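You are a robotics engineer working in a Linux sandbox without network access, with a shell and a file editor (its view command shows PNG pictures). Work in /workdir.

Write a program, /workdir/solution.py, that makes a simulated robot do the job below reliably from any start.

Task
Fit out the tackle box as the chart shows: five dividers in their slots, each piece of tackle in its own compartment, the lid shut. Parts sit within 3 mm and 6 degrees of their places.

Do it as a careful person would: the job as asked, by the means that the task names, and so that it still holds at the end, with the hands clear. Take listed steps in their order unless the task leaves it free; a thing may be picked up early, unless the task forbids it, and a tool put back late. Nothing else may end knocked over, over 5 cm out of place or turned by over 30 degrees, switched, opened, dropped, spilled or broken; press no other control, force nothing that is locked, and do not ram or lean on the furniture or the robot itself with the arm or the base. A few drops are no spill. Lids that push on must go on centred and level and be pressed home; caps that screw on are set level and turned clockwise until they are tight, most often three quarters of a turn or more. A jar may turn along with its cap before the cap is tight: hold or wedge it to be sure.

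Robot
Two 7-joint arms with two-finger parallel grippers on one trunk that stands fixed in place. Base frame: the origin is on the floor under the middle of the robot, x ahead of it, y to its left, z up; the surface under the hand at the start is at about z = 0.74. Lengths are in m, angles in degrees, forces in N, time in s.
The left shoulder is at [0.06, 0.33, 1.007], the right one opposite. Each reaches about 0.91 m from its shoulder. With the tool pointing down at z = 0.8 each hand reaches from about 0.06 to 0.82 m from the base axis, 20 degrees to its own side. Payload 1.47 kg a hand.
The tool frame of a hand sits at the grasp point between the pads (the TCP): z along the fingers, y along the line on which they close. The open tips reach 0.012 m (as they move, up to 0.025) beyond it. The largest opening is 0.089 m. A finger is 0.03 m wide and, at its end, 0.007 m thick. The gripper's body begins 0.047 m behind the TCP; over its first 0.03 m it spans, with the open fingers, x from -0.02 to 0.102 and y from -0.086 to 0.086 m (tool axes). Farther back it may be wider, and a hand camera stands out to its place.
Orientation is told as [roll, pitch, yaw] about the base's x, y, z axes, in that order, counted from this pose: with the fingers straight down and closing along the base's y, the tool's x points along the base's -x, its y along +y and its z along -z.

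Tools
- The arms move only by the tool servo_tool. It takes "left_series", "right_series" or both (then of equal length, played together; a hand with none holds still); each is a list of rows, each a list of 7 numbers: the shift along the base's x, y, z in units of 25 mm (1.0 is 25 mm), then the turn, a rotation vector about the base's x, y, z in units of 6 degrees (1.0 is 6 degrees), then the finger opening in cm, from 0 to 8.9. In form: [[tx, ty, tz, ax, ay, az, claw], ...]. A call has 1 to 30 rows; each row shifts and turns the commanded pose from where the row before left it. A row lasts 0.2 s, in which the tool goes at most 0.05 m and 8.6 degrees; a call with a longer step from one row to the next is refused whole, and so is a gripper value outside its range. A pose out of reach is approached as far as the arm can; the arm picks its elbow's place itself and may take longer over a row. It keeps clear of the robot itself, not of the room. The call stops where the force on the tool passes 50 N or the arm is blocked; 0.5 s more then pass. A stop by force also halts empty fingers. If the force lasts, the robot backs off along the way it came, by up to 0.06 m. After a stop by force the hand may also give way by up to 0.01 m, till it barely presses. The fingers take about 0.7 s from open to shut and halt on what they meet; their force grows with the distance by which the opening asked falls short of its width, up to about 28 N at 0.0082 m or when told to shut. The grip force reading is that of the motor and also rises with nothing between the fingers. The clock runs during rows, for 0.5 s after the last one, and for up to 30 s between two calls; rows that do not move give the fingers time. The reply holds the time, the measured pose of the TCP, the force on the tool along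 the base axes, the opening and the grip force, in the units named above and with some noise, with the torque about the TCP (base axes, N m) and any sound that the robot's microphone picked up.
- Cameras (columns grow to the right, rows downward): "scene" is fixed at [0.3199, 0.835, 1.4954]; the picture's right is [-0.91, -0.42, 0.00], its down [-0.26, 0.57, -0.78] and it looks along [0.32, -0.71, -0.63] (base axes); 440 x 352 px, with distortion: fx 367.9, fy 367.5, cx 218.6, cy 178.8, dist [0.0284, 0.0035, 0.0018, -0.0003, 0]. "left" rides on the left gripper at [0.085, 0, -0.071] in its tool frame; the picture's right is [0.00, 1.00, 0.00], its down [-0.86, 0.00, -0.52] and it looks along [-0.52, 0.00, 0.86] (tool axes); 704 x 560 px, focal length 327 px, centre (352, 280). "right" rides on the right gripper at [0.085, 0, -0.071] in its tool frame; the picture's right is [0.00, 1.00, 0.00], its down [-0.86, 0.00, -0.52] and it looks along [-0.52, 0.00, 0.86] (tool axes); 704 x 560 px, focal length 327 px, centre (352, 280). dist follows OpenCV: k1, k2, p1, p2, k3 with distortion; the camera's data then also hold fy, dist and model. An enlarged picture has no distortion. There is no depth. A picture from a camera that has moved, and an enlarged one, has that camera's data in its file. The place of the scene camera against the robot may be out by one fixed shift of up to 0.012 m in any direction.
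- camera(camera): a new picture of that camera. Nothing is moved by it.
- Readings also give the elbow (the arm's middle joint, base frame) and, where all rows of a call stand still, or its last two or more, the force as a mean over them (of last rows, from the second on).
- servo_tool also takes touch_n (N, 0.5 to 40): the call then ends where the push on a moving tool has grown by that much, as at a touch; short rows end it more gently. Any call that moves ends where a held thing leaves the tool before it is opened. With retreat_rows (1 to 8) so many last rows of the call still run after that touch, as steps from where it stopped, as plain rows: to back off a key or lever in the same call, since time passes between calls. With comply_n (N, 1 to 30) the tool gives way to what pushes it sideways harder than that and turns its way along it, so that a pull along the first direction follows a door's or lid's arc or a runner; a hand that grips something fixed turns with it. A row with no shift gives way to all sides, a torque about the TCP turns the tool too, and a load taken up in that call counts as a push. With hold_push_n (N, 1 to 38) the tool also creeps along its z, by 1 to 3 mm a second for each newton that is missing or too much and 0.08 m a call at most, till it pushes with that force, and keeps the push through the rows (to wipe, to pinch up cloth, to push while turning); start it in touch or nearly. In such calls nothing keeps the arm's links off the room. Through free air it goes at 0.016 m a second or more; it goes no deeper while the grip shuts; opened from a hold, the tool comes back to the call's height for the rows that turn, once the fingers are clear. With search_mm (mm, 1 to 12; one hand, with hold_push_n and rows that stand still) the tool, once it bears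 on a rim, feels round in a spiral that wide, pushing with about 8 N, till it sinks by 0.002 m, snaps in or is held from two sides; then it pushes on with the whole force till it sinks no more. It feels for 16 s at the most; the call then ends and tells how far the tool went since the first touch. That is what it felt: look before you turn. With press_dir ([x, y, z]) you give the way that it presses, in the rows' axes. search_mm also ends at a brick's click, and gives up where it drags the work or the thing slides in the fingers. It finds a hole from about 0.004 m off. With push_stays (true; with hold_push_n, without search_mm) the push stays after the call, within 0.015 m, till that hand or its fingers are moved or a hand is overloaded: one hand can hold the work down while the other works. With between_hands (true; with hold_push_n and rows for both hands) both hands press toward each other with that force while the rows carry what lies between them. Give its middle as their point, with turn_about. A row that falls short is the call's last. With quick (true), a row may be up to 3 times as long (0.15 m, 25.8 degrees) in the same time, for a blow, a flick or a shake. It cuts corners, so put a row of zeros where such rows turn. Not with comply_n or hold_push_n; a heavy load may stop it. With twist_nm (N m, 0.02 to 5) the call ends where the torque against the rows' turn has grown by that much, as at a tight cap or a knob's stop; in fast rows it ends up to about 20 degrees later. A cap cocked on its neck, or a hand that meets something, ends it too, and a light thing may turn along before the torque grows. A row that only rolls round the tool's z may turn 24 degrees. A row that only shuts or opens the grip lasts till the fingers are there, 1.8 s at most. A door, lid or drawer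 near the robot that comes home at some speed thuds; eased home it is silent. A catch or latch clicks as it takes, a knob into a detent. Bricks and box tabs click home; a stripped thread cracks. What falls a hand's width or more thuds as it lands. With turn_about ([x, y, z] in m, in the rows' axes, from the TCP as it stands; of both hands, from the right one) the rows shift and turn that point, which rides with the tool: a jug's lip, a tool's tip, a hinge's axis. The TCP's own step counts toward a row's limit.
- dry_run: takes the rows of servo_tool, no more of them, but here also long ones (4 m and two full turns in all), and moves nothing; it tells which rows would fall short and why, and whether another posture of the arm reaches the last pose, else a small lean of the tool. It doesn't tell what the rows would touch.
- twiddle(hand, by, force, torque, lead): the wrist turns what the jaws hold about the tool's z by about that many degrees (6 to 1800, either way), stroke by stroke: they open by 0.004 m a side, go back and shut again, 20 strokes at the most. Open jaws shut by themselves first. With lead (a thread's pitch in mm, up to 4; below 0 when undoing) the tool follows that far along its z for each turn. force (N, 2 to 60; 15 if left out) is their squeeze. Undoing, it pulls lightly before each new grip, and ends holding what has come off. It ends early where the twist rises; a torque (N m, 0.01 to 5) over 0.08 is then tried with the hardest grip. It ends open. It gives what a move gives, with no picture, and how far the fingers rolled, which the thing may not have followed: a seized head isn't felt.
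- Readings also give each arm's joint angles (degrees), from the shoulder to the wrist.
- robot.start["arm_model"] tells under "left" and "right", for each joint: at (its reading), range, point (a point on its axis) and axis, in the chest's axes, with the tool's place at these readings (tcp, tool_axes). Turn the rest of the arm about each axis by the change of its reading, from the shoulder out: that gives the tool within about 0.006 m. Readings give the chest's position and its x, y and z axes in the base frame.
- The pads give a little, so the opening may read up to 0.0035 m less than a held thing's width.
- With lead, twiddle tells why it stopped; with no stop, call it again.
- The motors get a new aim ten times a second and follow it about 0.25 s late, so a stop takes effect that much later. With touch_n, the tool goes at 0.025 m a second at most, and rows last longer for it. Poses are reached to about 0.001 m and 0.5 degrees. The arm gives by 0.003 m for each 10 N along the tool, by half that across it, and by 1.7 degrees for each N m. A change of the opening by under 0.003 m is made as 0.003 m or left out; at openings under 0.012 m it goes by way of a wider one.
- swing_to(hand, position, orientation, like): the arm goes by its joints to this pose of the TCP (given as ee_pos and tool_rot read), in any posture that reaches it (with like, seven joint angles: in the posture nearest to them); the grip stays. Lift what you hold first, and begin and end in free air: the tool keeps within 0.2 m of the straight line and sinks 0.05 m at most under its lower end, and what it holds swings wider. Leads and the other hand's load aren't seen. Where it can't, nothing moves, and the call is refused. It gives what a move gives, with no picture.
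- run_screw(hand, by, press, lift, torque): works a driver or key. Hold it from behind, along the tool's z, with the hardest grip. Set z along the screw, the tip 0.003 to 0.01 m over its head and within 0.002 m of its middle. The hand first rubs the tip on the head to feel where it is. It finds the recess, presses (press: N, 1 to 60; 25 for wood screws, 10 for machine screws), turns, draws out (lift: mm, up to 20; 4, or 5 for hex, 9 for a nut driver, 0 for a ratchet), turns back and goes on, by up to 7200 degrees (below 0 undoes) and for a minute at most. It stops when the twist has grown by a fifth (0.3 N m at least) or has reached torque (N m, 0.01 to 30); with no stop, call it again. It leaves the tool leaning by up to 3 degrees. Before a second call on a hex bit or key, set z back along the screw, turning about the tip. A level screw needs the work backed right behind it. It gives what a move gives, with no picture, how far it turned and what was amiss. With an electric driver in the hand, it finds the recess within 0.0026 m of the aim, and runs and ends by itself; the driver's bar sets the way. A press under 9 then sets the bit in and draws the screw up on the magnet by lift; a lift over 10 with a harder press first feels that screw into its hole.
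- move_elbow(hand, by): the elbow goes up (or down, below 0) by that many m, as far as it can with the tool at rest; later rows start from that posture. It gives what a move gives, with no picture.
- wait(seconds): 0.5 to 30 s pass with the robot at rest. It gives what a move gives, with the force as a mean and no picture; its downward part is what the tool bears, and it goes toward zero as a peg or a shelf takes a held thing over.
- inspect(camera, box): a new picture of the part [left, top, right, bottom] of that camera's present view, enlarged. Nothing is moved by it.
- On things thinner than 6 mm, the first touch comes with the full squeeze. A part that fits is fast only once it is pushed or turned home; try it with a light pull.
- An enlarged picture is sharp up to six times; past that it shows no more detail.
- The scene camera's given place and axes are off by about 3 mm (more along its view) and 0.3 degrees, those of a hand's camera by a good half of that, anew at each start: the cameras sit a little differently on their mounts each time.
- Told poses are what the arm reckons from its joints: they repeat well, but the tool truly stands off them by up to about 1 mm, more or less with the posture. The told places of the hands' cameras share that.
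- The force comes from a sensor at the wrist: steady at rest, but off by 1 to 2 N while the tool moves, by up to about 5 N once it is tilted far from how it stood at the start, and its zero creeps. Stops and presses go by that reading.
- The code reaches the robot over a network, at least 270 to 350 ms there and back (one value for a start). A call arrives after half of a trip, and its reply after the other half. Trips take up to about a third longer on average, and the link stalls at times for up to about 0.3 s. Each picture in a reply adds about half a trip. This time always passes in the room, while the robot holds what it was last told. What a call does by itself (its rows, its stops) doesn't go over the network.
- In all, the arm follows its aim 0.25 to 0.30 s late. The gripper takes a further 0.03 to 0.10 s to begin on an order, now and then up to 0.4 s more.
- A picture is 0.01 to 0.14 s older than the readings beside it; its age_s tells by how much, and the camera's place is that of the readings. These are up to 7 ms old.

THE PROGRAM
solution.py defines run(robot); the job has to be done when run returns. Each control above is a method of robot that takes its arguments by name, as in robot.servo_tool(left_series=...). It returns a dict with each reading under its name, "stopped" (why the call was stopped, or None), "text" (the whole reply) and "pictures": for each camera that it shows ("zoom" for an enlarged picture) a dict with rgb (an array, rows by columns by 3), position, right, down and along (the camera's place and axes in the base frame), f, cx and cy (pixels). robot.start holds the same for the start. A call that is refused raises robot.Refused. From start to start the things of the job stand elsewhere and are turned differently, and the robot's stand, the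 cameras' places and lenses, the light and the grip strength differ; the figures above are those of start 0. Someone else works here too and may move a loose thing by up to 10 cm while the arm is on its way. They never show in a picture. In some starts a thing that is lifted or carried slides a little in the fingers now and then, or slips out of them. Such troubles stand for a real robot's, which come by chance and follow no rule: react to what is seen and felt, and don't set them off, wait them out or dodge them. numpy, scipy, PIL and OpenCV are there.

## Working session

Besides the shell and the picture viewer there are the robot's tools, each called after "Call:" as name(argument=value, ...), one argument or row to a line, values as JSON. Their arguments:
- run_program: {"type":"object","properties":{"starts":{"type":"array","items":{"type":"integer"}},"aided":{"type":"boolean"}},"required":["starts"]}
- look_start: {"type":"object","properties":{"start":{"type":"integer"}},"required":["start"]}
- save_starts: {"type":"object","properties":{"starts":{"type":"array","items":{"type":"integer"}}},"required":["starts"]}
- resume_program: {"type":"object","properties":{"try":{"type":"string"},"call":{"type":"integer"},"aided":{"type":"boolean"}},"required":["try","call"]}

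Start 0 reads:
t: 0.0
left_ee_pos: [0.4506, 0.1048, 1.0361]
left_tool_rot: [0.0, 0.0, 0.0]
left_ft_force: [0.0, 0.0, 0.0]
left_ft_torque: [0.0, 0.0, 0.0]
left_finger_gap: 0.0888
left_grip_force: 0.0
left_joint angles: [27.7, -5.4, 2.1, 111.5, 0.2, 73.9, -150.2]
left_elbow: [0.081, 0.3169, 1.3039]
right_ee_pos: [0.4794, -0.3638, 0.9879]
right_tool_rot: [0.0, 0.0, -0.2]
right_ft_force: [0.0, 0.0, 0.0]
right_ft_torque: [0.0, 0.0, 0.0]
right_finger_gap: 0.0888
right_grip_force: 0.1
right_joint angles: [76.7, -35.1, -67.6, 122.3, -33.3, 75.3, -157.0]
right_elbow: [0.0721, -0.4889, 1.2581]
chest position: [-0.0001, 0.0001, 1.0071]
chest axes: [[1.0, 0.0004, 0.0], [-0.0004, 1.0, 0.0], [0.0, 0.0, 1.0]]
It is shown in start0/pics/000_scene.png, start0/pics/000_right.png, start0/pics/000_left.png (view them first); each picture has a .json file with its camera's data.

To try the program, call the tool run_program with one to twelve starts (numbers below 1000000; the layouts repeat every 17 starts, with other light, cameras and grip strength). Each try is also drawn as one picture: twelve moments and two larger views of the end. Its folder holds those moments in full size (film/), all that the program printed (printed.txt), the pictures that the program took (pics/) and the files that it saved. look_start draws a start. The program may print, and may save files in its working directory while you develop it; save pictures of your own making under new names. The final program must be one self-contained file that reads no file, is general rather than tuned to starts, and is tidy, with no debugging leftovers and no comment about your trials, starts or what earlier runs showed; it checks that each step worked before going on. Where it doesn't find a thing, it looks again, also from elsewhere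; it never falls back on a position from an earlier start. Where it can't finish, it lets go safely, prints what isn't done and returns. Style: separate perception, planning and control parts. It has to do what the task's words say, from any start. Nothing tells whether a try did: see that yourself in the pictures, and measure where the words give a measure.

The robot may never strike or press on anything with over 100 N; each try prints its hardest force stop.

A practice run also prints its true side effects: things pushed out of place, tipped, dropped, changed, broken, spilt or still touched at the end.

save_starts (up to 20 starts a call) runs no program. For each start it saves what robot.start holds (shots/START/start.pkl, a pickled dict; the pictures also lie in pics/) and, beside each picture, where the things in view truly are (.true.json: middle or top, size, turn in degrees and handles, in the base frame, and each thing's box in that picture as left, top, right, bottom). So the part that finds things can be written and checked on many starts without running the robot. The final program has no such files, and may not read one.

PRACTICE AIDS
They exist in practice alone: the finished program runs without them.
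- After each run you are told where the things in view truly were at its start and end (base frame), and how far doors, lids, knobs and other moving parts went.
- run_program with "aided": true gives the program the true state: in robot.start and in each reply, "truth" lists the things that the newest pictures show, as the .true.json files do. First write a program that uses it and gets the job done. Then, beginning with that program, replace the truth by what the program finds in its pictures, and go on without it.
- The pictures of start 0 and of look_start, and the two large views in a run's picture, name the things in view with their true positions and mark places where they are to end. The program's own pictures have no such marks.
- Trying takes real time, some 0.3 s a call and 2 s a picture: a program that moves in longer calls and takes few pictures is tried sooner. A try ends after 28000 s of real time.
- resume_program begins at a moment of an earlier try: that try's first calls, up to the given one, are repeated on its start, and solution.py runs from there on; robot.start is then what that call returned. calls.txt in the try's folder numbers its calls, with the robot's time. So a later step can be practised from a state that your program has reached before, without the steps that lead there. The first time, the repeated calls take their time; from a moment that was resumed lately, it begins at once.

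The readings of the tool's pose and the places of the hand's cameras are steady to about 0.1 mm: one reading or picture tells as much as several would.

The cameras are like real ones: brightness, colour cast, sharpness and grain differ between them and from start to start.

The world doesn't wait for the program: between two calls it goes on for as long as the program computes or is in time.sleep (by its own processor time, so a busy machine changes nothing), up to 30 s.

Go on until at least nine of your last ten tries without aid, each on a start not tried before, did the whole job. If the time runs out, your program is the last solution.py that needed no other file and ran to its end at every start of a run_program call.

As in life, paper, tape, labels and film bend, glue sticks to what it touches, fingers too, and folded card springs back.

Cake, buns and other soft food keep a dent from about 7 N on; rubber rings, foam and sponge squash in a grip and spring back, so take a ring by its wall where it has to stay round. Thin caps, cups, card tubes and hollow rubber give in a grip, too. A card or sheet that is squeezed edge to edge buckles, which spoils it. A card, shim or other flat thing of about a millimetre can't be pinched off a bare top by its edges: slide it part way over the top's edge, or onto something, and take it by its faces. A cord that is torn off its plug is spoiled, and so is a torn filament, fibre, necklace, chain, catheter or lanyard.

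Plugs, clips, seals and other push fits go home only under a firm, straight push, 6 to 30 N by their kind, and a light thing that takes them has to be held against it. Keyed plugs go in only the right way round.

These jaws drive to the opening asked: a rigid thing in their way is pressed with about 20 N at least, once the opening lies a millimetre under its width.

```bash
cd /workdir; ls -laR . | head -50; for f in start0/pics/*.json; do echo $f; cat $f; echo; done; nproc; free -g; python3 -c "import cv2, scipy, numpy; print(cv2.__version__, scipy.__version__, numpy.__version__)"
```

```text
.:
total 16
drwxr-xr-x  4 agent agent 4096 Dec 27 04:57 .
drwxr-xr-x 22 root  root  4096 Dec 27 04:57 ..
drwxr-xr-x  2 agent agent 4096 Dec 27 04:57 pics
drwxr-xr-x  3 agent agent 4096 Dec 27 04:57 start0

./pics:
total 8
drwxr-xr-x 2 agent agent 4096 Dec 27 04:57 .
drwxr-xr-x 4 agent agent 4096 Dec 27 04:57 ..

./start0:
total 12
drwxr-xr-x 3 agent agent 4096 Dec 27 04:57 .
drwxr-xr-x 4 agent agent 4096 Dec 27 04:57 ..
drwxr-xr-x 2 agent agent 4096 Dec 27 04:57 pics

./start0/pics:
total 1184
drwxr-xr-x 2 agent agent   4096 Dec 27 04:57 .
drwxr-xr-x 3 agent agent   4096 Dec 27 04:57 ..
-rw-r--r-- 1 agent agent    192 Jan  1  1970 000_left.json
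-rw-r--r-- 1 agent agent 451768 Jan  1  1970 000_left.png
-rw-r--r-- 1 agent agent    197 Jan  1  1970 000_right.json
-rw-r--r-- 1 agent agent 490448 Jan  1  1970 000_right.png
-rw-r--r-- 1 agent agent    275 Jan  1  1970 000_scene.json
-rw-r--r-- 1 agent agent 243806 Jan  1  1970 000_scene.png
start0/pics/000_left.json
{"position": [0.3645, 0.104, 1.1074], "right": [0.0004, 1.0, -0.0004], "down": [0.856, -0.0002, 0.517], "along": [0.517, -0.0006, -0.856], "f": 326.9, "cx": 352.0, "cy": 280.0, "age_s": 0.026}
start0/pics/000_right.json
{"position": [0.3946, -0.3634, 1.0583], "right": [0.0039, 1.0, -0.0006], "down": [0.8557, -0.0031, 0.5174], "along": [0.5174, -0.0025, -0.8557], "f": 326.9, "cx": 352.0, "cy": 280.0, "age_s": 0.02}
start0/pics/000_scene.json
{"position": [0.3199, 0.835, 1.4954], "right": [-0.9093, -0.4161, 0.0], "down": [-0.2615, 0.5715, -0.7778], "along": [0.3237, -0.7073, -0.6285], "f": 367.9, "cx": 218.6, "cy": 178.8, "fy": 367.5, "dist": [0.0284, 0.0035, 0.0018, -0.0003, 0], "model": "radial", "age_s": 0.04}
2
               total        used        free      shared  buff/cache   available
Mem:               3           0           3           0           0           3
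Swap:              0           0           0
4.12.0 1.16.1 2.3.5
```

View /workdir/start0/pics/000_scene.png

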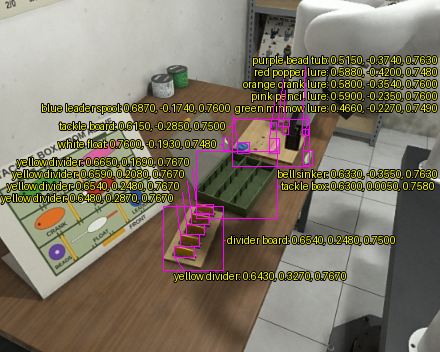

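View /workdir/start0/pics/000_right.png

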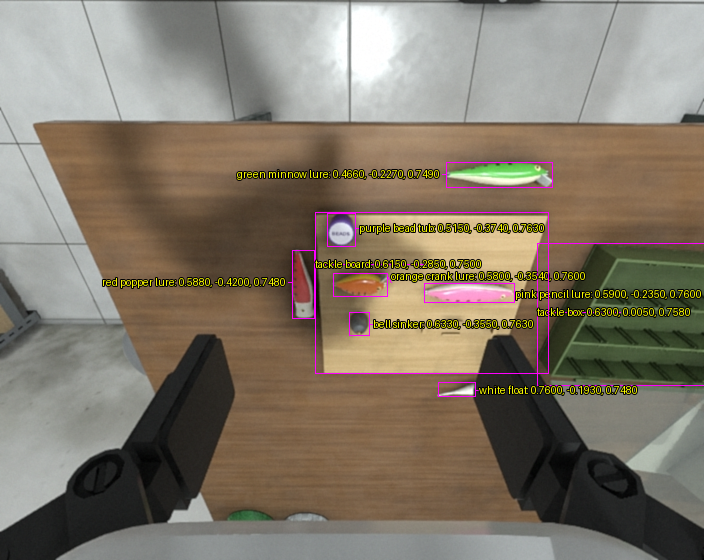

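View /workdir/start0/pics/000_left.png

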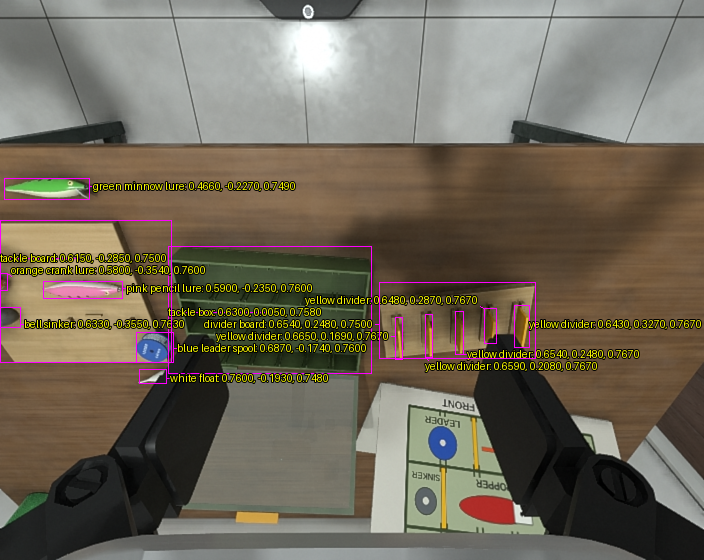

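Call:
save_starts(
  starts=[0,1,2,3,4,5,6,7,8,9,10,11,12,13,14,15,16],
)

```text
shots/0: start.pkl, pics/000_scene.true.json, pics/000_right.true.json, pics/000_left.true.json
shots/1: start.pkl, pics/000_scene.true.json, pics/000_right.true.json, pics/000_left.true.json
shots/2: start.pkl, pics/000_scene.true.json, pics/000_right.true.json, pics/000_left.true.json
shots/3: start.pkl, pics/000_scene.true.json, pics/000_right.true.json, pics/000_left.true.json
shots/4: start.pkl, pics/000_scene.true.json, pics/000_right.true.json, pics/000_left.true.json
shots/5: start.pkl, pics/000_scene.true.json, pics/000_right.true.json, pics/000_left.true.json
shots/6: start.pkl, pics/000_scene.true.json, pics/000_right.true.json, pics/000_left.true.json
shots/7: start.pkl, pics/000_scene.true.json, pics/000_right.true.json, pics/000_left.true.json
shots/8: start.pkl, pics/000_scene.true.json, pics/000_right.true.json, pics/000_left.true.json
shots/9: start.pkl, pics/000_scene.true.json, pics/000_right.true.json, pics/000_left.true.json
shots/10: start.pkl, pics/000_scene.true.json, pics/000_right.true.json, pics/000_left.true.json
shots/11: start.pkl, pics/000_scene.true.json, pics/000_right.true.json, pics/000_left.true.json
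shots/12: start.pkl, pics/000_scene.true.json, pics/000_right.true.json, pics/000_left.true.json
shots/13: start.pkl, pics/000_scene.true.json, pics/000_right.true.json, pics/000_left.true.json
shots/14: start.pkl, pics/000_scene.true.json, pics/000_right.true.json, pics/000_left.true.json
shots/15: start.pkl, pics/000_scene.true.json, pics/000_right.true.json, pics/000_left.true.json
shots/16: start.pkl, pics/000_scene.true.json, pics/000_right.true.json, pics/000_left.true.json
```

Call:
look_start(
  start=1,
)

```text
t: 0.0
left_ee_pos: [0.453, 0.0966, 0.9962]
left_tool_rot: [0.0, 0.0, 0.1]
left_ft_force: [0.0, 0.0, 0.0]
left_ft_torque: [0.0, 0.0, 0.0]
left_finger_gap: 0.0888
left_grip_force: 0.0
left_joint angles: [27.3, -3.4, 3.3, 115.9, 0.2, 67.5, -149.4]
left_elbow: [0.09, 0.3108, 1.303]
right_ee_pos: [0.3726, -0.275, 1.0916]
right_tool_rot: [0.0, -0.1, 0.0]
right_ft_force: [0.0, 0.0, 0.0]
right_ft_torque: [0.0, 0.0, 0.0]
right_finger_gap: 0.0888
right_grip_force: 0.1
right_joint angles: [73.0, -46.5, -39.4, 123.2, -27.6, 95.3, -139.1]
right_elbow: [0.038, -0.5159, 1.2379]
chest position: [-0.0, 0.0002, 1.007]
chest axes: [[1.0, 0.0004, 0.0], [-0.0004, 1.0, 0.0], [0.0, 0.0, 1.0]]
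pictures: runs/002_start1/pics/000_scene.png, runs/002_start1/pics/000_right.png, runs/002_start1/pics/000_left.png
```

```bash
cd /workdir; ls -R shots/0 runs; for f in shots/0/pics/*.true.json; do echo $f; cat $f; echo; done; python3 -c "
import pickle
d=pickle.load(open('shots/0/start.pkl','rb'))
for k,v in d.items():
    if k=='pictures':
        for c,p in v.items(): print(c,{a:(b if a!='rgb' else b.shape) for a,b in p.items()})
    else: print(k,repr(v))
"
```

```text
runs:
002_start1

runs/002_start1:
pics

runs/002_start1/pics:
000_left.json
000_left.png
000_right.json
000_right.png
000_scene.json
000_scene.png

shots/0:
pics
start.pkl

shots/0/pics:
000_left.json
000_left.png
000_left.true.json
000_right.json
000_right.png
000_right.true.json
000_scene.json
000_scene.png
000_scene.true.json
shots/0/pics/000_left.true.json
{"time_s": 0.0, "things": [{"name": "tackle box", "centre": [0.63, 0.005, 0.758], "size": [0.232, 0.165, 0.036], "yaw": -94.0, "tilt": 0, "foot_top_z": [0.74, 0.776], "box": [168, 246, 371, 373]}, {"name": "yellow divider", "centre": [0.643, 0.327, 0.767], "size": [0.003, 0.05, 0.031], "yaw": -82.0, "tilt": 0, "foot_top_z": [0.752, 0.783], "box": [514, 305, 529, 347]}, {"name": "yellow divider", "centre": [0.648, 0.287, 0.767], "size": [0.003, 0.05, 0.031], "yaw": -82.0, "tilt": 0, "foot_top_z": [0.752, 0.783], "box": [484, 308, 496, 343]}, {"name": "yellow divider", "centre": [0.654, 0.248, 0.767], "size": [0.003, 0.05, 0.031], "yaw": -82.0, "tilt": 0, "foot_top_z": [0.752, 0.783], "box": [455, 311, 463, 354]}, {"name": "yellow divider", "centre": [0.659, 0.208, 0.767], "size": [0.003, 0.05, 0.031], "yaw": -82.0, "tilt": 0, "foot_top_z": [0.752, 0.783], "box": [425, 314, 432, 357]}, {"name": "yellow divider", "centre": [0.665, 0.169, 0.767],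 "size": [0.003, 0.05, 0.031], "yaw": -82.0, "tilt": 0, "foot_top_z": [0.752, 0.783], "box": [395, 317, 402, 359]}, {"name": "green minnow lure", "centre": [0.466, -0.227, 0.749], "size": [0.09, 0.021, 0.016], "yaw": -89.0, "tilt": 134, "foot_top_z": [0.735, 0.764], "box": [4, 178, 89, 199]}, {"name": "pink pencil lure", "centre": [0.59, -0.235, 0.76], "size": [0.092, 0.021, 0.016], "yaw": -90.0, "tilt": 0, "foot_top_z": [0.752, 0.768], "box": [43, 281, 122, 298]}, {"name": "orange crank lure", "centre": [0.58, -0.354, 0.76], "size": [0.054, 0.025, 0.016], "yaw": -90.0, "tilt": 0, "foot_top_z": [0.752, 0.768], "box": [0, 273, 7, 290]}, {"name": "red popper lure", "centre": [0.588, -0.42, 0.748], "size": [0.08, 0.023, 0.016], "yaw": -178.0, "tilt": 0, "foot_top_z": [0.74, 0.756]}, {"name": "bell sinker", "centre": [0.633, -0.355, 0.763], "size": [0.023, 0.023, 0.023], "yaw": -90.0, "tilt": 0, "foot_top_z": [0.752, 0.775], "box": [0, 307, 20, 327]}, {"name": "purple bead tub", "centre": [0.515, -0.374, 0.763], "size": [0.026, 0.026, 0.022], "yaw": 89.0, "tilt": 0, "foot_top_z": [0.752, 0.774]}, {"name": "white float", "centre": [0.76, -0.193, 0.748], "size": [0.1, 0.017, 0.018], "yaw": 115.0, "tilt": 19, "foot_top_z": [0.73, 0.765], "box": [139, 369, 166, 383]}, {"name": "blue leader spool", "centre": [0.687, -0.174, 0.76], "size": [0.042, 0.042, 0.016], "yaw": 151.0, "tilt": 0, "foot_top_z": [0.752, 0.768], "box": [136, 332, 173, 362]}, {"name": "tackle board", "centre": [0.615, -0.285, 0.75], "size": [0.23, 0.22, 0.019], "yaw": -90.0, "tilt": 0, "foot_top_z": [0.74, 0.759], "box": [0, 220, 171, 362]}, {"name": "divider board", "centre": [0.654, 0.248, 0.75], "size": [0.2, 0.1, 0.02], "yaw": -82.0, "tilt": 0, "foot_top_z": [0.74, 0.76], "box": [379, 282, 535, 358]}]}
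shots/0/pics/000_right.true.json
{"time_s": 0.0, "things": [{"name": "tackle box", "centre": [0.63, 0.005, 0.758], "size": [0.232, 0.165, 0.036], "yaw": -94.0, "tilt": 0, "foot_top_z": [0.74, 0.776], "box": [537, 243, 704, 385]}, {"name": "yellow divider", "centre": [0.643, 0.327, 0.767], "size": [0.003, 0.05, 0.031], "yaw": -82.0, "tilt": 0, "foot_top_z": [0.752, 0.783]}, {"name": "yellow divider", "centre": [0.648, 0.287, 0.767], "size": [0.003, 0.05, 0.031], "yaw": -82.0, "tilt": 0, "foot_top_z": [0.752, 0.783]}, {"name": "yellow divider", "centre": [0.654, 0.248, 0.767], "size": [0.003, 0.05, 0.031], "yaw": -82.0, "tilt": 0, "foot_top_z": [0.752, 0.783]}, {"name": "yellow divider", "centre": [0.659, 0.208, 0.767], "size": [0.003, 0.05, 0.031], "yaw": -82.0, "tilt": 0, "foot_top_z": [0.752, 0.783]}, {"name": "yellow divider", "centre": [0.665, 0.169, 0.767], "size": [0.003, 0.05, 0.031], "yaw": -82.0, "tilt": 0, "foot_top_z": [0.752, 0.783]}, {"name": "green minnow lure", "centre": [0.466, -0.227, 0.749], "size": [0.09, 0.021, 0.016], "yaw": -89.0, "tilt": 134, "foot_top_z": [0.735, 0.764], "box": [446, 162, 552, 187]}, {"name": "pink pencil lure", "centre": [0.59, -0.235, 0.76], "size": [0.092, 0.021, 0.016], "yaw": -90.0, "tilt": 0, "foot_top_z": [0.752, 0.768], "box": [424, 283, 514, 302]}, {"name": "orange crank lure", "centre": [0.58, -0.354, 0.76], "size": [0.054, 0.025, 0.016], "yaw": -90.0, "tilt": 0, "foot_top_z": [0.752, 0.768], "box": [333, 273, 387, 296]}, {"name": "red popper lure", "centre": [0.588, -0.42, 0.748], "size": [0.08, 0.023, 0.016], "yaw": -178.0, "tilt": 0, "foot_top_z": [0.74, 0.756], "box": [292, 250, 314, 318]}, {"name": "bell sinker", "centre": [0.633, -0.355, 0.763], "size": [0.023, 0.023, 0.023], "yaw": -90.0, "tilt": 0, "foot_top_z": [0.752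, 0.775], "box": [349, 312, 369, 335]}, {"name": "purple bead tub", "centre": [0.515, -0.374, 0.763], "size": [0.026, 0.026, 0.022], "yaw": 89.0, "tilt": 0, "foot_top_z": [0.752, 0.774], "box": [327, 213, 355, 246]}, {"name": "white float", "centre": [0.76, -0.193, 0.748], "size": [0.1, 0.017, 0.018], "yaw": 115.0, "tilt": 19, "foot_top_z": [0.73, 0.765], "box": [438, 382, 475, 396]}, {"name": "blue leader spool", "centre": [0.687, -0.174, 0.76], "size": [0.042, 0.042, 0.016], "yaw": 151.0, "tilt": 0, "foot_top_z": [0.752, 0.768]}, {"name": "tackle board", "centre": [0.615, -0.285, 0.75], "size": [0.23, 0.22, 0.019], "yaw": -90.0, "tilt": 0, "foot_top_z": [0.74, 0.759], "box": [315, 212, 548, 373]}, {"name": "divider board", "centre": [0.654, 0.248, 0.75], "size": [0.2, 0.1, 0.02], "yaw": -82.0, "tilt": 0, "foot_top_z": [0.74, 0.76]}]}
shots/0/pics/000_scene.true.json
{"time_s": 0.0, "things": [{"name": "tackle box", "centre": [0.63, 0.005, 0.758], "size": [0.232, 0.165, 0.036], "yaw": -94.0, "tilt": 0, "foot_top_z": [0.74, 0.776], "box": [196, 151, 277, 218]}, {"name": "yellow divider", "centre": [0.643, 0.327, 0.767], "size": [0.003, 0.05, 0.031], "yaw": -82.0, "tilt": 0, "foot_top_z": [0.752, 0.783], "box": [174, 246, 194, 257]}, {"name": "yellow divider", "centre": [0.648, 0.287, 0.767], "size": [0.003, 0.05, 0.031], "yaw": -82.0, "tilt": 0, "foot_top_z": [0.752, 0.783], "box": [180, 234, 199, 246]}, {"name": "yellow divider", "centre": [0.654, 0.248, 0.767], "size": [0.003, 0.05, 0.031], "yaw": -82.0, "tilt": 0, "foot_top_z": [0.752, 0.783], "box": [186, 224, 204, 234]}, {"name": "yellow divider", "centre": [0.659, 0.208, 0.767], "size": [0.003, 0.05, 0.031], "yaw": -82.0, "tilt": 0, "foot_top_z": [0.752, 0.783], "box": [191, 213, 209, 224]}, {"name": "yellow divider",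 "centre": [0.665, 0.169, 0.767], "size": [0.003, 0.05, 0.031], "yaw": -82.0, "tilt": 0, "foot_top_z": [0.752, 0.783], "box": [196, 204, 213, 214]}, {"name": "green minnow lure", "centre": [0.466, -0.227, 0.749], "size": [0.09, 0.021, 0.016], "yaw": -89.0, "tilt": 134, "foot_top_z": [0.735, 0.764], "box": [303, 150, 312, 165]}, {"name": "pink pencil lure", "centre": [0.59, -0.235, 0.76], "size": [0.092, 0.021, 0.016], "yaw": -90.0, "tilt": 0, "foot_top_z": [0.752, 0.768], "box": [269, 138, 279, 153]}, {"name": "orange crank lure", "centre": [0.58, -0.354, 0.76], "size": [0.054, 0.025, 0.016], "yaw": -90.0, "tilt": 0, "foot_top_z": [0.752, 0.768], "box": [283, 126, 288, 134]}, {"name": "red popper lure", "centre": [0.588, -0.42, 0.748], "size": [0.08, 0.023, 0.016], "yaw": -178.0, "tilt": 0, "foot_top_z": [0.74, 0.756], "box": [278, 119, 289, 126]}, {"name": "bell sinker", "centre": [0.633, -0.355, 0.763], "size": [0.023, 0.023, 0.023], "yaw": -90.0, "tilt": 0, "foot_top_z": [0.752, 0.775], "box": [270, 122, 276, 130]}, {"name": "purple bead tub", "centre": [0.515, -0.374, 0.763], "size": [0.026, 0.026, 0.022], "yaw": 89.0, "tilt": 0, "foot_top_z": [0.752, 0.774], "box": [302, 129, 308, 135]}, {"name": "white float", "centre": [0.76, -0.193, 0.748], "size": [0.1, 0.017, 0.018], "yaw": 115.0, "tilt": 19, "foot_top_z": [0.73, 0.765], "box": [223, 137, 228, 150]}, {"name": "blue leader spool", "centre": [0.687, -0.174, 0.76], "size": [0.042, 0.042, 0.016], "yaw": 151.0, "tilt": 0, "foot_top_z": [0.752, 0.768], "box": [237, 142, 249, 153]}, {"name": "tackle board", "centre": [0.615, -0.285, 0.75], "size": [0.23, 0.22, 0.019], "yaw": -90.0, "tilt": 0, "foot_top_z": [0.74, 0.759], "box": [232, 119, 309, 166]}, {"name": "divider board", "centre": [0.654, 0.248, 0.75], "size": [0.2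, 0.1, 0.02], "yaw": -82.0, "tilt": 0, "foot_top_z": [0.74, 0.76], "box": [163, 206, 223, 270]}]}
stopped None
text 't: 0.0\nleft_ee_pos: [0.4506, 0.1048, 1.0361]\nleft_tool_rot: [0.0, 0.0, 0.0]\nleft_ft_force: [0.0, 0.0, 0.0]\nleft_ft_torque: [0.0, 0.0, 0.0]\nleft_finger_gap: 0.0888\nleft_grip_force: 0.0\nleft_joint angles: [27.7, -5.4, 2.1, 111.5, 0.2, 73.9, -150.2]\nleft_elbow: [0.081, 0.3169, 1.3039]\nright_ee_pos: [0.4794, -0.3638, 0.9879]\nright_tool_rot: [0.0, 0.0, -0.2]\nright_ft_force: [0.0, 0.0, 0.0]\nright_ft_torque: [0.0, 0.0, 0.0]\nright_finger_gap: 0.0888\nright_grip_force: 0.1\nright_joint angles: [76.7, -35.1, -67.6, 122.3, -33.3, 75.3, -157.0]\nright_elbow: [0.0721, -0.4889, 1.2581]\nchest position: [-0.0001, 0.0001, 1.0071]\nchest axes: [[1.0, 0.0004, 0.0], [-0.0004, 1.0, 0.0], [0.0, 0.0, 1.0]]'
t 0.0
left_ee_pos [0.4506, 0.1048, 1.0361]
left_tool_rot [0.0, 0.0, 0.0]
left_ft_force [0.0, 0.0, 0.0]
left_ft_torque [0.0, 0.0, 0.0]
left_finger_gap 0.0888
left_grip_force 0.0
left_joint angles [27.7, -5.4, 2.1, 111.5, 0.2, 73.9, -150.2]
left_elbow [0.081, 0.3169, 1.3039]
right_ee_pos [0.4794, -0.3638, 0.9879]
right_tool_rot [0.0, 0.0, -0.2]
right_ft_force [0.0, 0.0, 0.0]
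right_ft_torque [0.0, 0.0, 0.0]
right_finger_gap 0.0888
right_grip_force 0.1
right_joint angles [76.7, -35.1, -67.6, 122.3, -33.3, 75.3, -157.0]
right_elbow [0.0721, -0.4889, 1.2581]
chest position [-0.0001, 0.0001, 1.0071]
chest axes [[1.0, 0.0004, 0.0], [-0.0004, 1.0, 0.0], [0.0, 0.0, 1.0]]
scene {'position': array([0.3199, 0.835 , 1.4954]), 'right': array([-0.9093, -0.4161,  0.    ]), 'down': array([-0.2615,  0.5715, -0.7778]), 'along': array([ 0.3237, -0.7073, -0.6285]), 'f': 367.9, 'cx': 218.6, 'cy': 178.8, 'fy': 367.5, 'dist': array([ 0.0284,  0.0035,  0.0018, -0.0003,  0.    ]), 'model': 'radial', 'age_s': 0.04, 'rgb': (352, 440, 3)}
right {'position': array([ 0.3946, -0.3634,  1.0583]), 'right': array([ 3.9e-03,  1.0e+00, -6.0e-04]), 'down': array([ 0.8557, -0.0031,  0.5174]), 'along': array([ 0.5174, -0.0025, -0.8557]), 'f': 326.9, 'cx': 352.0, 'cy': 280.0, 'age_s': 0.02, 'rgb': (560, 704, 3)}
left {'position': array([0.3645, 0.104 , 1.1074]), 'right': array([ 4.e-04,  1.e+00, -4.e-04]), 'down': array([ 8.56e-01, -2.00e-04,  5.17e-01]), 'along': array([ 5.17e-01, -6.00e-04, -8.56e-01]), 'f': 326.9, 'cx': 352.0, 'cy': 280.0, 'age_s': 0.026, 'rgb': (560, 704, 3)}
arm_model {'left': {'at': [27.75, -5.44, 2.13, 111.53, 0.2, 73.9, -150.18], 'range': [[-175.0, 175.0], [-116.0, 118.0], [-175.0, 175.0], [-3.0, 181.0], [-175.0, 175.0], [-95.0, 178.0], [-175.0, 175.0]], 'point': [[0.06, 0.33, 0.0], [0.06, 0.33, 0.0], [0.0354, 0.3429, 0.2917], [0.0807, 0.3169, 0.2967], [0.3848, 0.1424, 0.2761], [0.3848, 0.1424, 0.2761], [0.4507, 0.1046, 0.1791]], 'axis': [[0.0, 0.0, -1.0], [0.4656, 0.885, 0.0], [0.0839, -0.0441, -0.9955], [0.498, 0.8672, 0.0035], [-0.8337, 0.4776, 0.2773], [0.4971, 0.8677, 0.0001], [-0.0001, -0.0001, 1.0]], 'slides': [False, False, False, False, False, False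, False], 'tcp': [0.4507, 0.1046, 0.0294], 'tool_axes': [[-1.0, -0.0002, -0.0001], [-0.0002, 1.0, 0.0001], [0.0001, 0.0001, -1.0]]}, 'right': {'at': [76.65, -35.08, -67.57, 122.33, -33.3, 75.34, -156.98], 'range': [[-175.0, 175.0], [-116.0, 118.0], [-175.0, 175.0], [-3.0, 181.0], [-175.0, 175.0], [-95.0, 178.0], [-175.0, 175.0]], 'point': [[0.06, -0.33, 0.0], [0.06, -0.33, 0.0], [0.0211, -0.4939, 0.2398], [0.0721, -0.4891, 0.2513], [0.4092, -0.3934, 0.2275], [0.4092, -0.3934, 0.2275], [0.4793, -0.3639, 0.1306]], 'axis': [[0.0, 0.0, 1.0], [-0.973, 0.2309, 0.0], [-0.1327, -0.5592, 0.8183], [-0.1966, 0.8241, 0.5313], [0.8918, 0.3754, -0.2524], [-0.388, 0.9217, 0.0], [0.0006, 0.0002, -1.0]], 'slides': [False, False, False, False, False, False, False], 'tcp': [0.4793, -0.3638, -0.0192], 'tool_axes': [[-1.0, 0.0033, -0.0006], [0.0033, 1.0, 0.0002], [0.0006, 0.0002, -1.0]]}}
```

View /workdir/runs/002_start1/pics/000_scene.png

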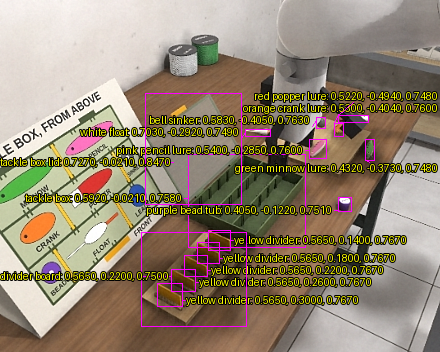

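```bash
cd /workdir; mkdir -p dev; cat > dev/mont.py <<'E'
import pickle,cv2,numpy as np,json
for cam in ['scene','left','right']:
    ims=[]
    for s in range(17):
        d=pickle.load(open(f'shots/{s}/start.pkl','rb'))
        im=d['pictures'][cam]['rgb'][:,:,::-1].copy()
        print(s,cam,im.shape,d['pictures'][cam]['f'],d['pictures'][cam]['position'],d['pictures'][cam].get('dist'))
        im=cv2.resize(im,(440,352),interpolation=cv2.INTER_AREA)
        cv2.putText(im,str(s),(5,25),0,0.9,(0,0,255),2)
        ims.append(im)
    ims+= [np.zeros_like(ims[0])]*1
    for k in range(2):
        cv2.imwrite(f'dev/m_{cam}{k}.png',np.vstack([np.hstack(ims[k*9+r*3:k*9+r*3+3]) for r in range(3)]))
E
python3 dev/mont.py
python3 - <<'E'
import json
for s in range(17):
    T={}
    for c in ['scene','left','right']:
        for i,t in enumerate(json.load(open(f'/workdir/shots/{s}/pics/000_{c}.true.json'))['things']):
            T[(t['name'],tuple(t['centre']))]=t
    print('---',s)
    nd=0
    for k,t in T.items():
        if 'divider'==t['name'].split()[-1]:
            nd+=1
            if nd>1: continue
        print('  ',t['name'],t['centre'],t['size'],t['yaw'],t['tilt'],{a:b for a,b in t.items() if a not in('name','centre','size','yaw','tilt','foot_top_z','box')} or '')
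E
```

```text
0 scene (352, 440, 3) 367.9 [0.3199 0.835  1.4954] [ 0.0284  0.0035  0.0018 -0.0003  0.    ]
1 scene (352, 440, 3) 473.3 [0.1976 0.711  1.4483] [ 0.0284  0.0035  0.0018 -0.0003  0.    ]
2 scene (352, 440, 3) 401.2 [0.2209 0.834  1.48  ] [ 0.0284  0.0035  0.0018 -0.0003  0.    ]
3 scene (352, 440, 3) 440.4 [-0.0207  0.7724  1.3921] [ 0.0284  0.0035  0.0018 -0.0003  0.    ]
4 scene (352, 440, 3) 473.3 [-0.1299 -1.0598  2.1457] [ 0.0284  0.0035  0.0018 -0.0003  0.    ]
5 scene (352, 440, 3) 473.3 [0.1135 0.7434 1.5739] [ 0.0284  0.0035  0.0018 -0.0003  0.    ]
6 scene (352, 440, 3) 473.3 [0.1906 1.3343 2.0487] [ 0.0284  0.0035  0.0018 -0.0003  0.    ]
7 scene (352, 440, 3) 426.4 [ 0.1435 -0.9387  1.0705] [ 0.0284  0.0035  0.0018 -0.0003  0.    ]
8 scene (352, 440, 3) 431.1 [0.1377 0.6884 1.4454] [ 0.0284  0.0035  0.0018 -0.0003  0.    ]
9 scene (352, 440, 3) 473.3 [0.0755 0.5676 2.0215] [ 0.0284  0.0035  0.0018 -0.0003  0.    ]
10 scene (352, 440, 3) 473.3 [-0.2177 -0.8436  1.8085] [ 0.0284  0.0035  0.0018 -0.0003  0.    ]
11 scene (352, 440, 3) 455.6 [0.2222 0.669  1.6351] [ 0.0284  0.0035  0.0018 -0.0003  0.    ]
12 scene (352, 440, 3) 397.8 [0.1178 0.7503 1.421 ] [ 0.0284  0.0035  0.0018 -0.0003  0.    ]
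13 scene (352, 440, 3) 473.3 [0.1284 1.0719 1.6891] [ 0.0284  0.0035  0.0018 -0.0003  0.    ]
14 scene (352, 440, 3) 420.3 [0.0624 0.066  1.8864] [ 0.0284  0.0035  0.0018 -0.0003  0.    ]
15 scene (352, 440, 3) 473.3 [-0.0498  0.9554  1.6379] [ 0.0284  0.0035  0.0018 -0.0003  0.    ]
16 scene (352, 440, 3) 404.4 [0.1331 0.7169 1.4007] [ 0.0284  0.0035  0.0018 -0.0003  0.    ]
0 left (560, 704, 3) 326.9 [0.3645 0.104  1.1074] None
1 left (560, 704, 3) 326.9 [0.3686 0.0953 1.0672] None
2 left (560, 704, 3) 326.9 [0.3592 0.1259 1.0588] None
3 left (560, 704, 3) 326.9 [0.3449 0.1678 1.1238] None
4 left (560, 704, 3) 326.9 [0.3421 0.1744 1.1432] None
5 left (560, 704, 3) 326.9 [0.3727 0.0689 1.0933] None
6 left (560, 704, 3) 326.9 [0.4457 0.0868 1.1113] None
7 left (560, 704, 3) 326.9 [0.3743 0.0681 1.0868] None
8 left (560, 704, 3) 326.9 [0.3691 0.0802 1.087 ] None
9 left (560, 704, 3) 326.9 [0.3746 0.0501 1.0754] None
10 left (560, 704, 3) 326.9 [0.413  0.0992 1.1077] None
11 left (560, 704, 3) 326.9 [0.296  0.088  1.1526] None
12 left (560, 704, 3) 326.9 [0.3549 0.1467 1.1165] None
13 left (560, 704, 3) 326.9 [0.3614 0.1171 1.1291] None
14 left (560, 704, 3) 326.9 [0.362  0.1175 1.086 ] None
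15 left (560, 704, 3) 326.9 [0.3047 0.0489 1.1591] None
16 left (560, 704, 3) 326.9 [0.2974 0.0912 1.1293] None
0 right (560, 704, 3) 326.9 [ 0.3946 -0.3634  1.0583] None
1 right (560, 704, 3) 326.9 [ 0.2873 -0.2747  1.1623] None
2 right (560, 704, 3) 326.9 [ 0.3321 -0.2004  1.1466] None
3 right (560, 704, 3) 326.9 [ 0.4831 -0.2193  1.0609] None
4 right (560, 704, 3) 326.9 [ 0.3789 -0.2722  1.098 ] None
5 right (560, 704, 3) 326.9 [ 0.2859 -0.2762  1.1619] None
6 right (560, 704, 3) 326.9 [ 0.3065 -0.2479  1.162 ] None
7 right (560, 704, 3) 326.9 [ 0.3086 -0.2422  1.1337] None
8 right (560, 704, 3) 326.9 [ 0.3336 -0.3317  1.095 ] None
9 right (560, 704, 3) 326.9 [ 0.3605 -0.347   1.0991] None
10 right (560, 704, 3) 326.9 [ 0.3347 -0.3376  1.1001] None
11 right (560, 704, 3) 326.9 [ 0.3749 -0.2493  1.0864] None
12 right (560, 704, 3) 326.9 [ 0.2838 -0.2791  1.1503] None
13 right (560, 704, 3) 326.9 [ 0.3451 -0.1708  1.0873] None
14 right (560, 704, 3) 326.9 [ 0.453  -0.359   1.0823] None
15 right (560, 704, 3) 326.9 [ 0.4162 -0.4083  1.0539] None
16 right (560, 704, 3) 326.9 [ 0.4118 -0.3708  1.0631] None
--- 0
   tackle box [0.63, 0.005, 0.758] [0.232, 0.165, 0.036] -94.0 0 
   yellow divider [0.643, 0.327, 0.767] [0.003, 0.05, 0.031] -82.0 0 
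   green minnow lure [0.466, -0.227, 0.749] [0.09, 0.021, 0.016] -89.0 134 
   pink pencil lure [0.59, -0.235, 0.76] [0.092, 0.021, 0.016] -90.0 0 
   orange crank lure [0.58, -0.354, 0.76] [0.054, 0.025, 0.016] -90.0 0 
   red popper lure [0.588, -0.42, 0.748] [0.08, 0.023, 0.016] -178.0 0 
   bell sinker [0.633, -0.355, 0.763] [0.023, 0.023, 0.023] -90.0 0 
   purple bead tub [0.515, -0.374, 0.763] [0.026, 0.026, 0.022] 89.0 0 
   white float [0.76, -0.193, 0.748] [0.1, 0.017, 0.018] 115.0 19 
   blue leader spool [0.687, -0.174, 0.76] [0.042, 0.042, 0.016] 151.0 0 
   tackle board [0.615, -0.285, 0.75] [0.23, 0.22, 0.019] -90.0 0 
   divider board [0.654, 0.248, 0.75] [0.2, 0.1, 0.02] -82.0 0 
--- 1
   tackle box [0.592, -0.021, 0.758] [0.232, 0.165, 0.036] -90.0 0 
   yellow divider [0.565, 0.3, 0.767] [0.003, 0.05, 0.031] -90.0 0 
   green minnow lure [0.432, -0.373, 0.748] [0.09, 0.021, 0.016] -76.0 0 
   pink pencil lure [0.54, -0.285, 0.76] [0.092, 0.021, 0.016] -90.0 0 
   orange crank lure [0.53, -0.404, 0.76] [0.054, 0.025, 0.016] -90.0 0 
   red popper lure [0.522, -0.494, 0.748] [0.08, 0.023, 0.016] 38.0 0 
   bell sinker [0.583, -0.405, 0.763] [0.023, 0.023, 0.023] -90.0 0 
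   purple bead tub [0.405, -0.122, 0.751] [0.026, 0.026, 0.022] -123.0 0 
   white float [0.703, -0.292, 0.749] [0.1, 0.017, 0.018] -170.0 33 
   blue leader spool [0.68, -0.417, 0.758] [0.042, 0.042, 0.016] 121.0 35 
   divider board [0.565, 0.22, 0.75] [0.2, 0.1, 0.02] -90.0 0 Traceback (most recent call last):
  File "<stdin>", line 13, in <module>
KeyError: 'size'
```

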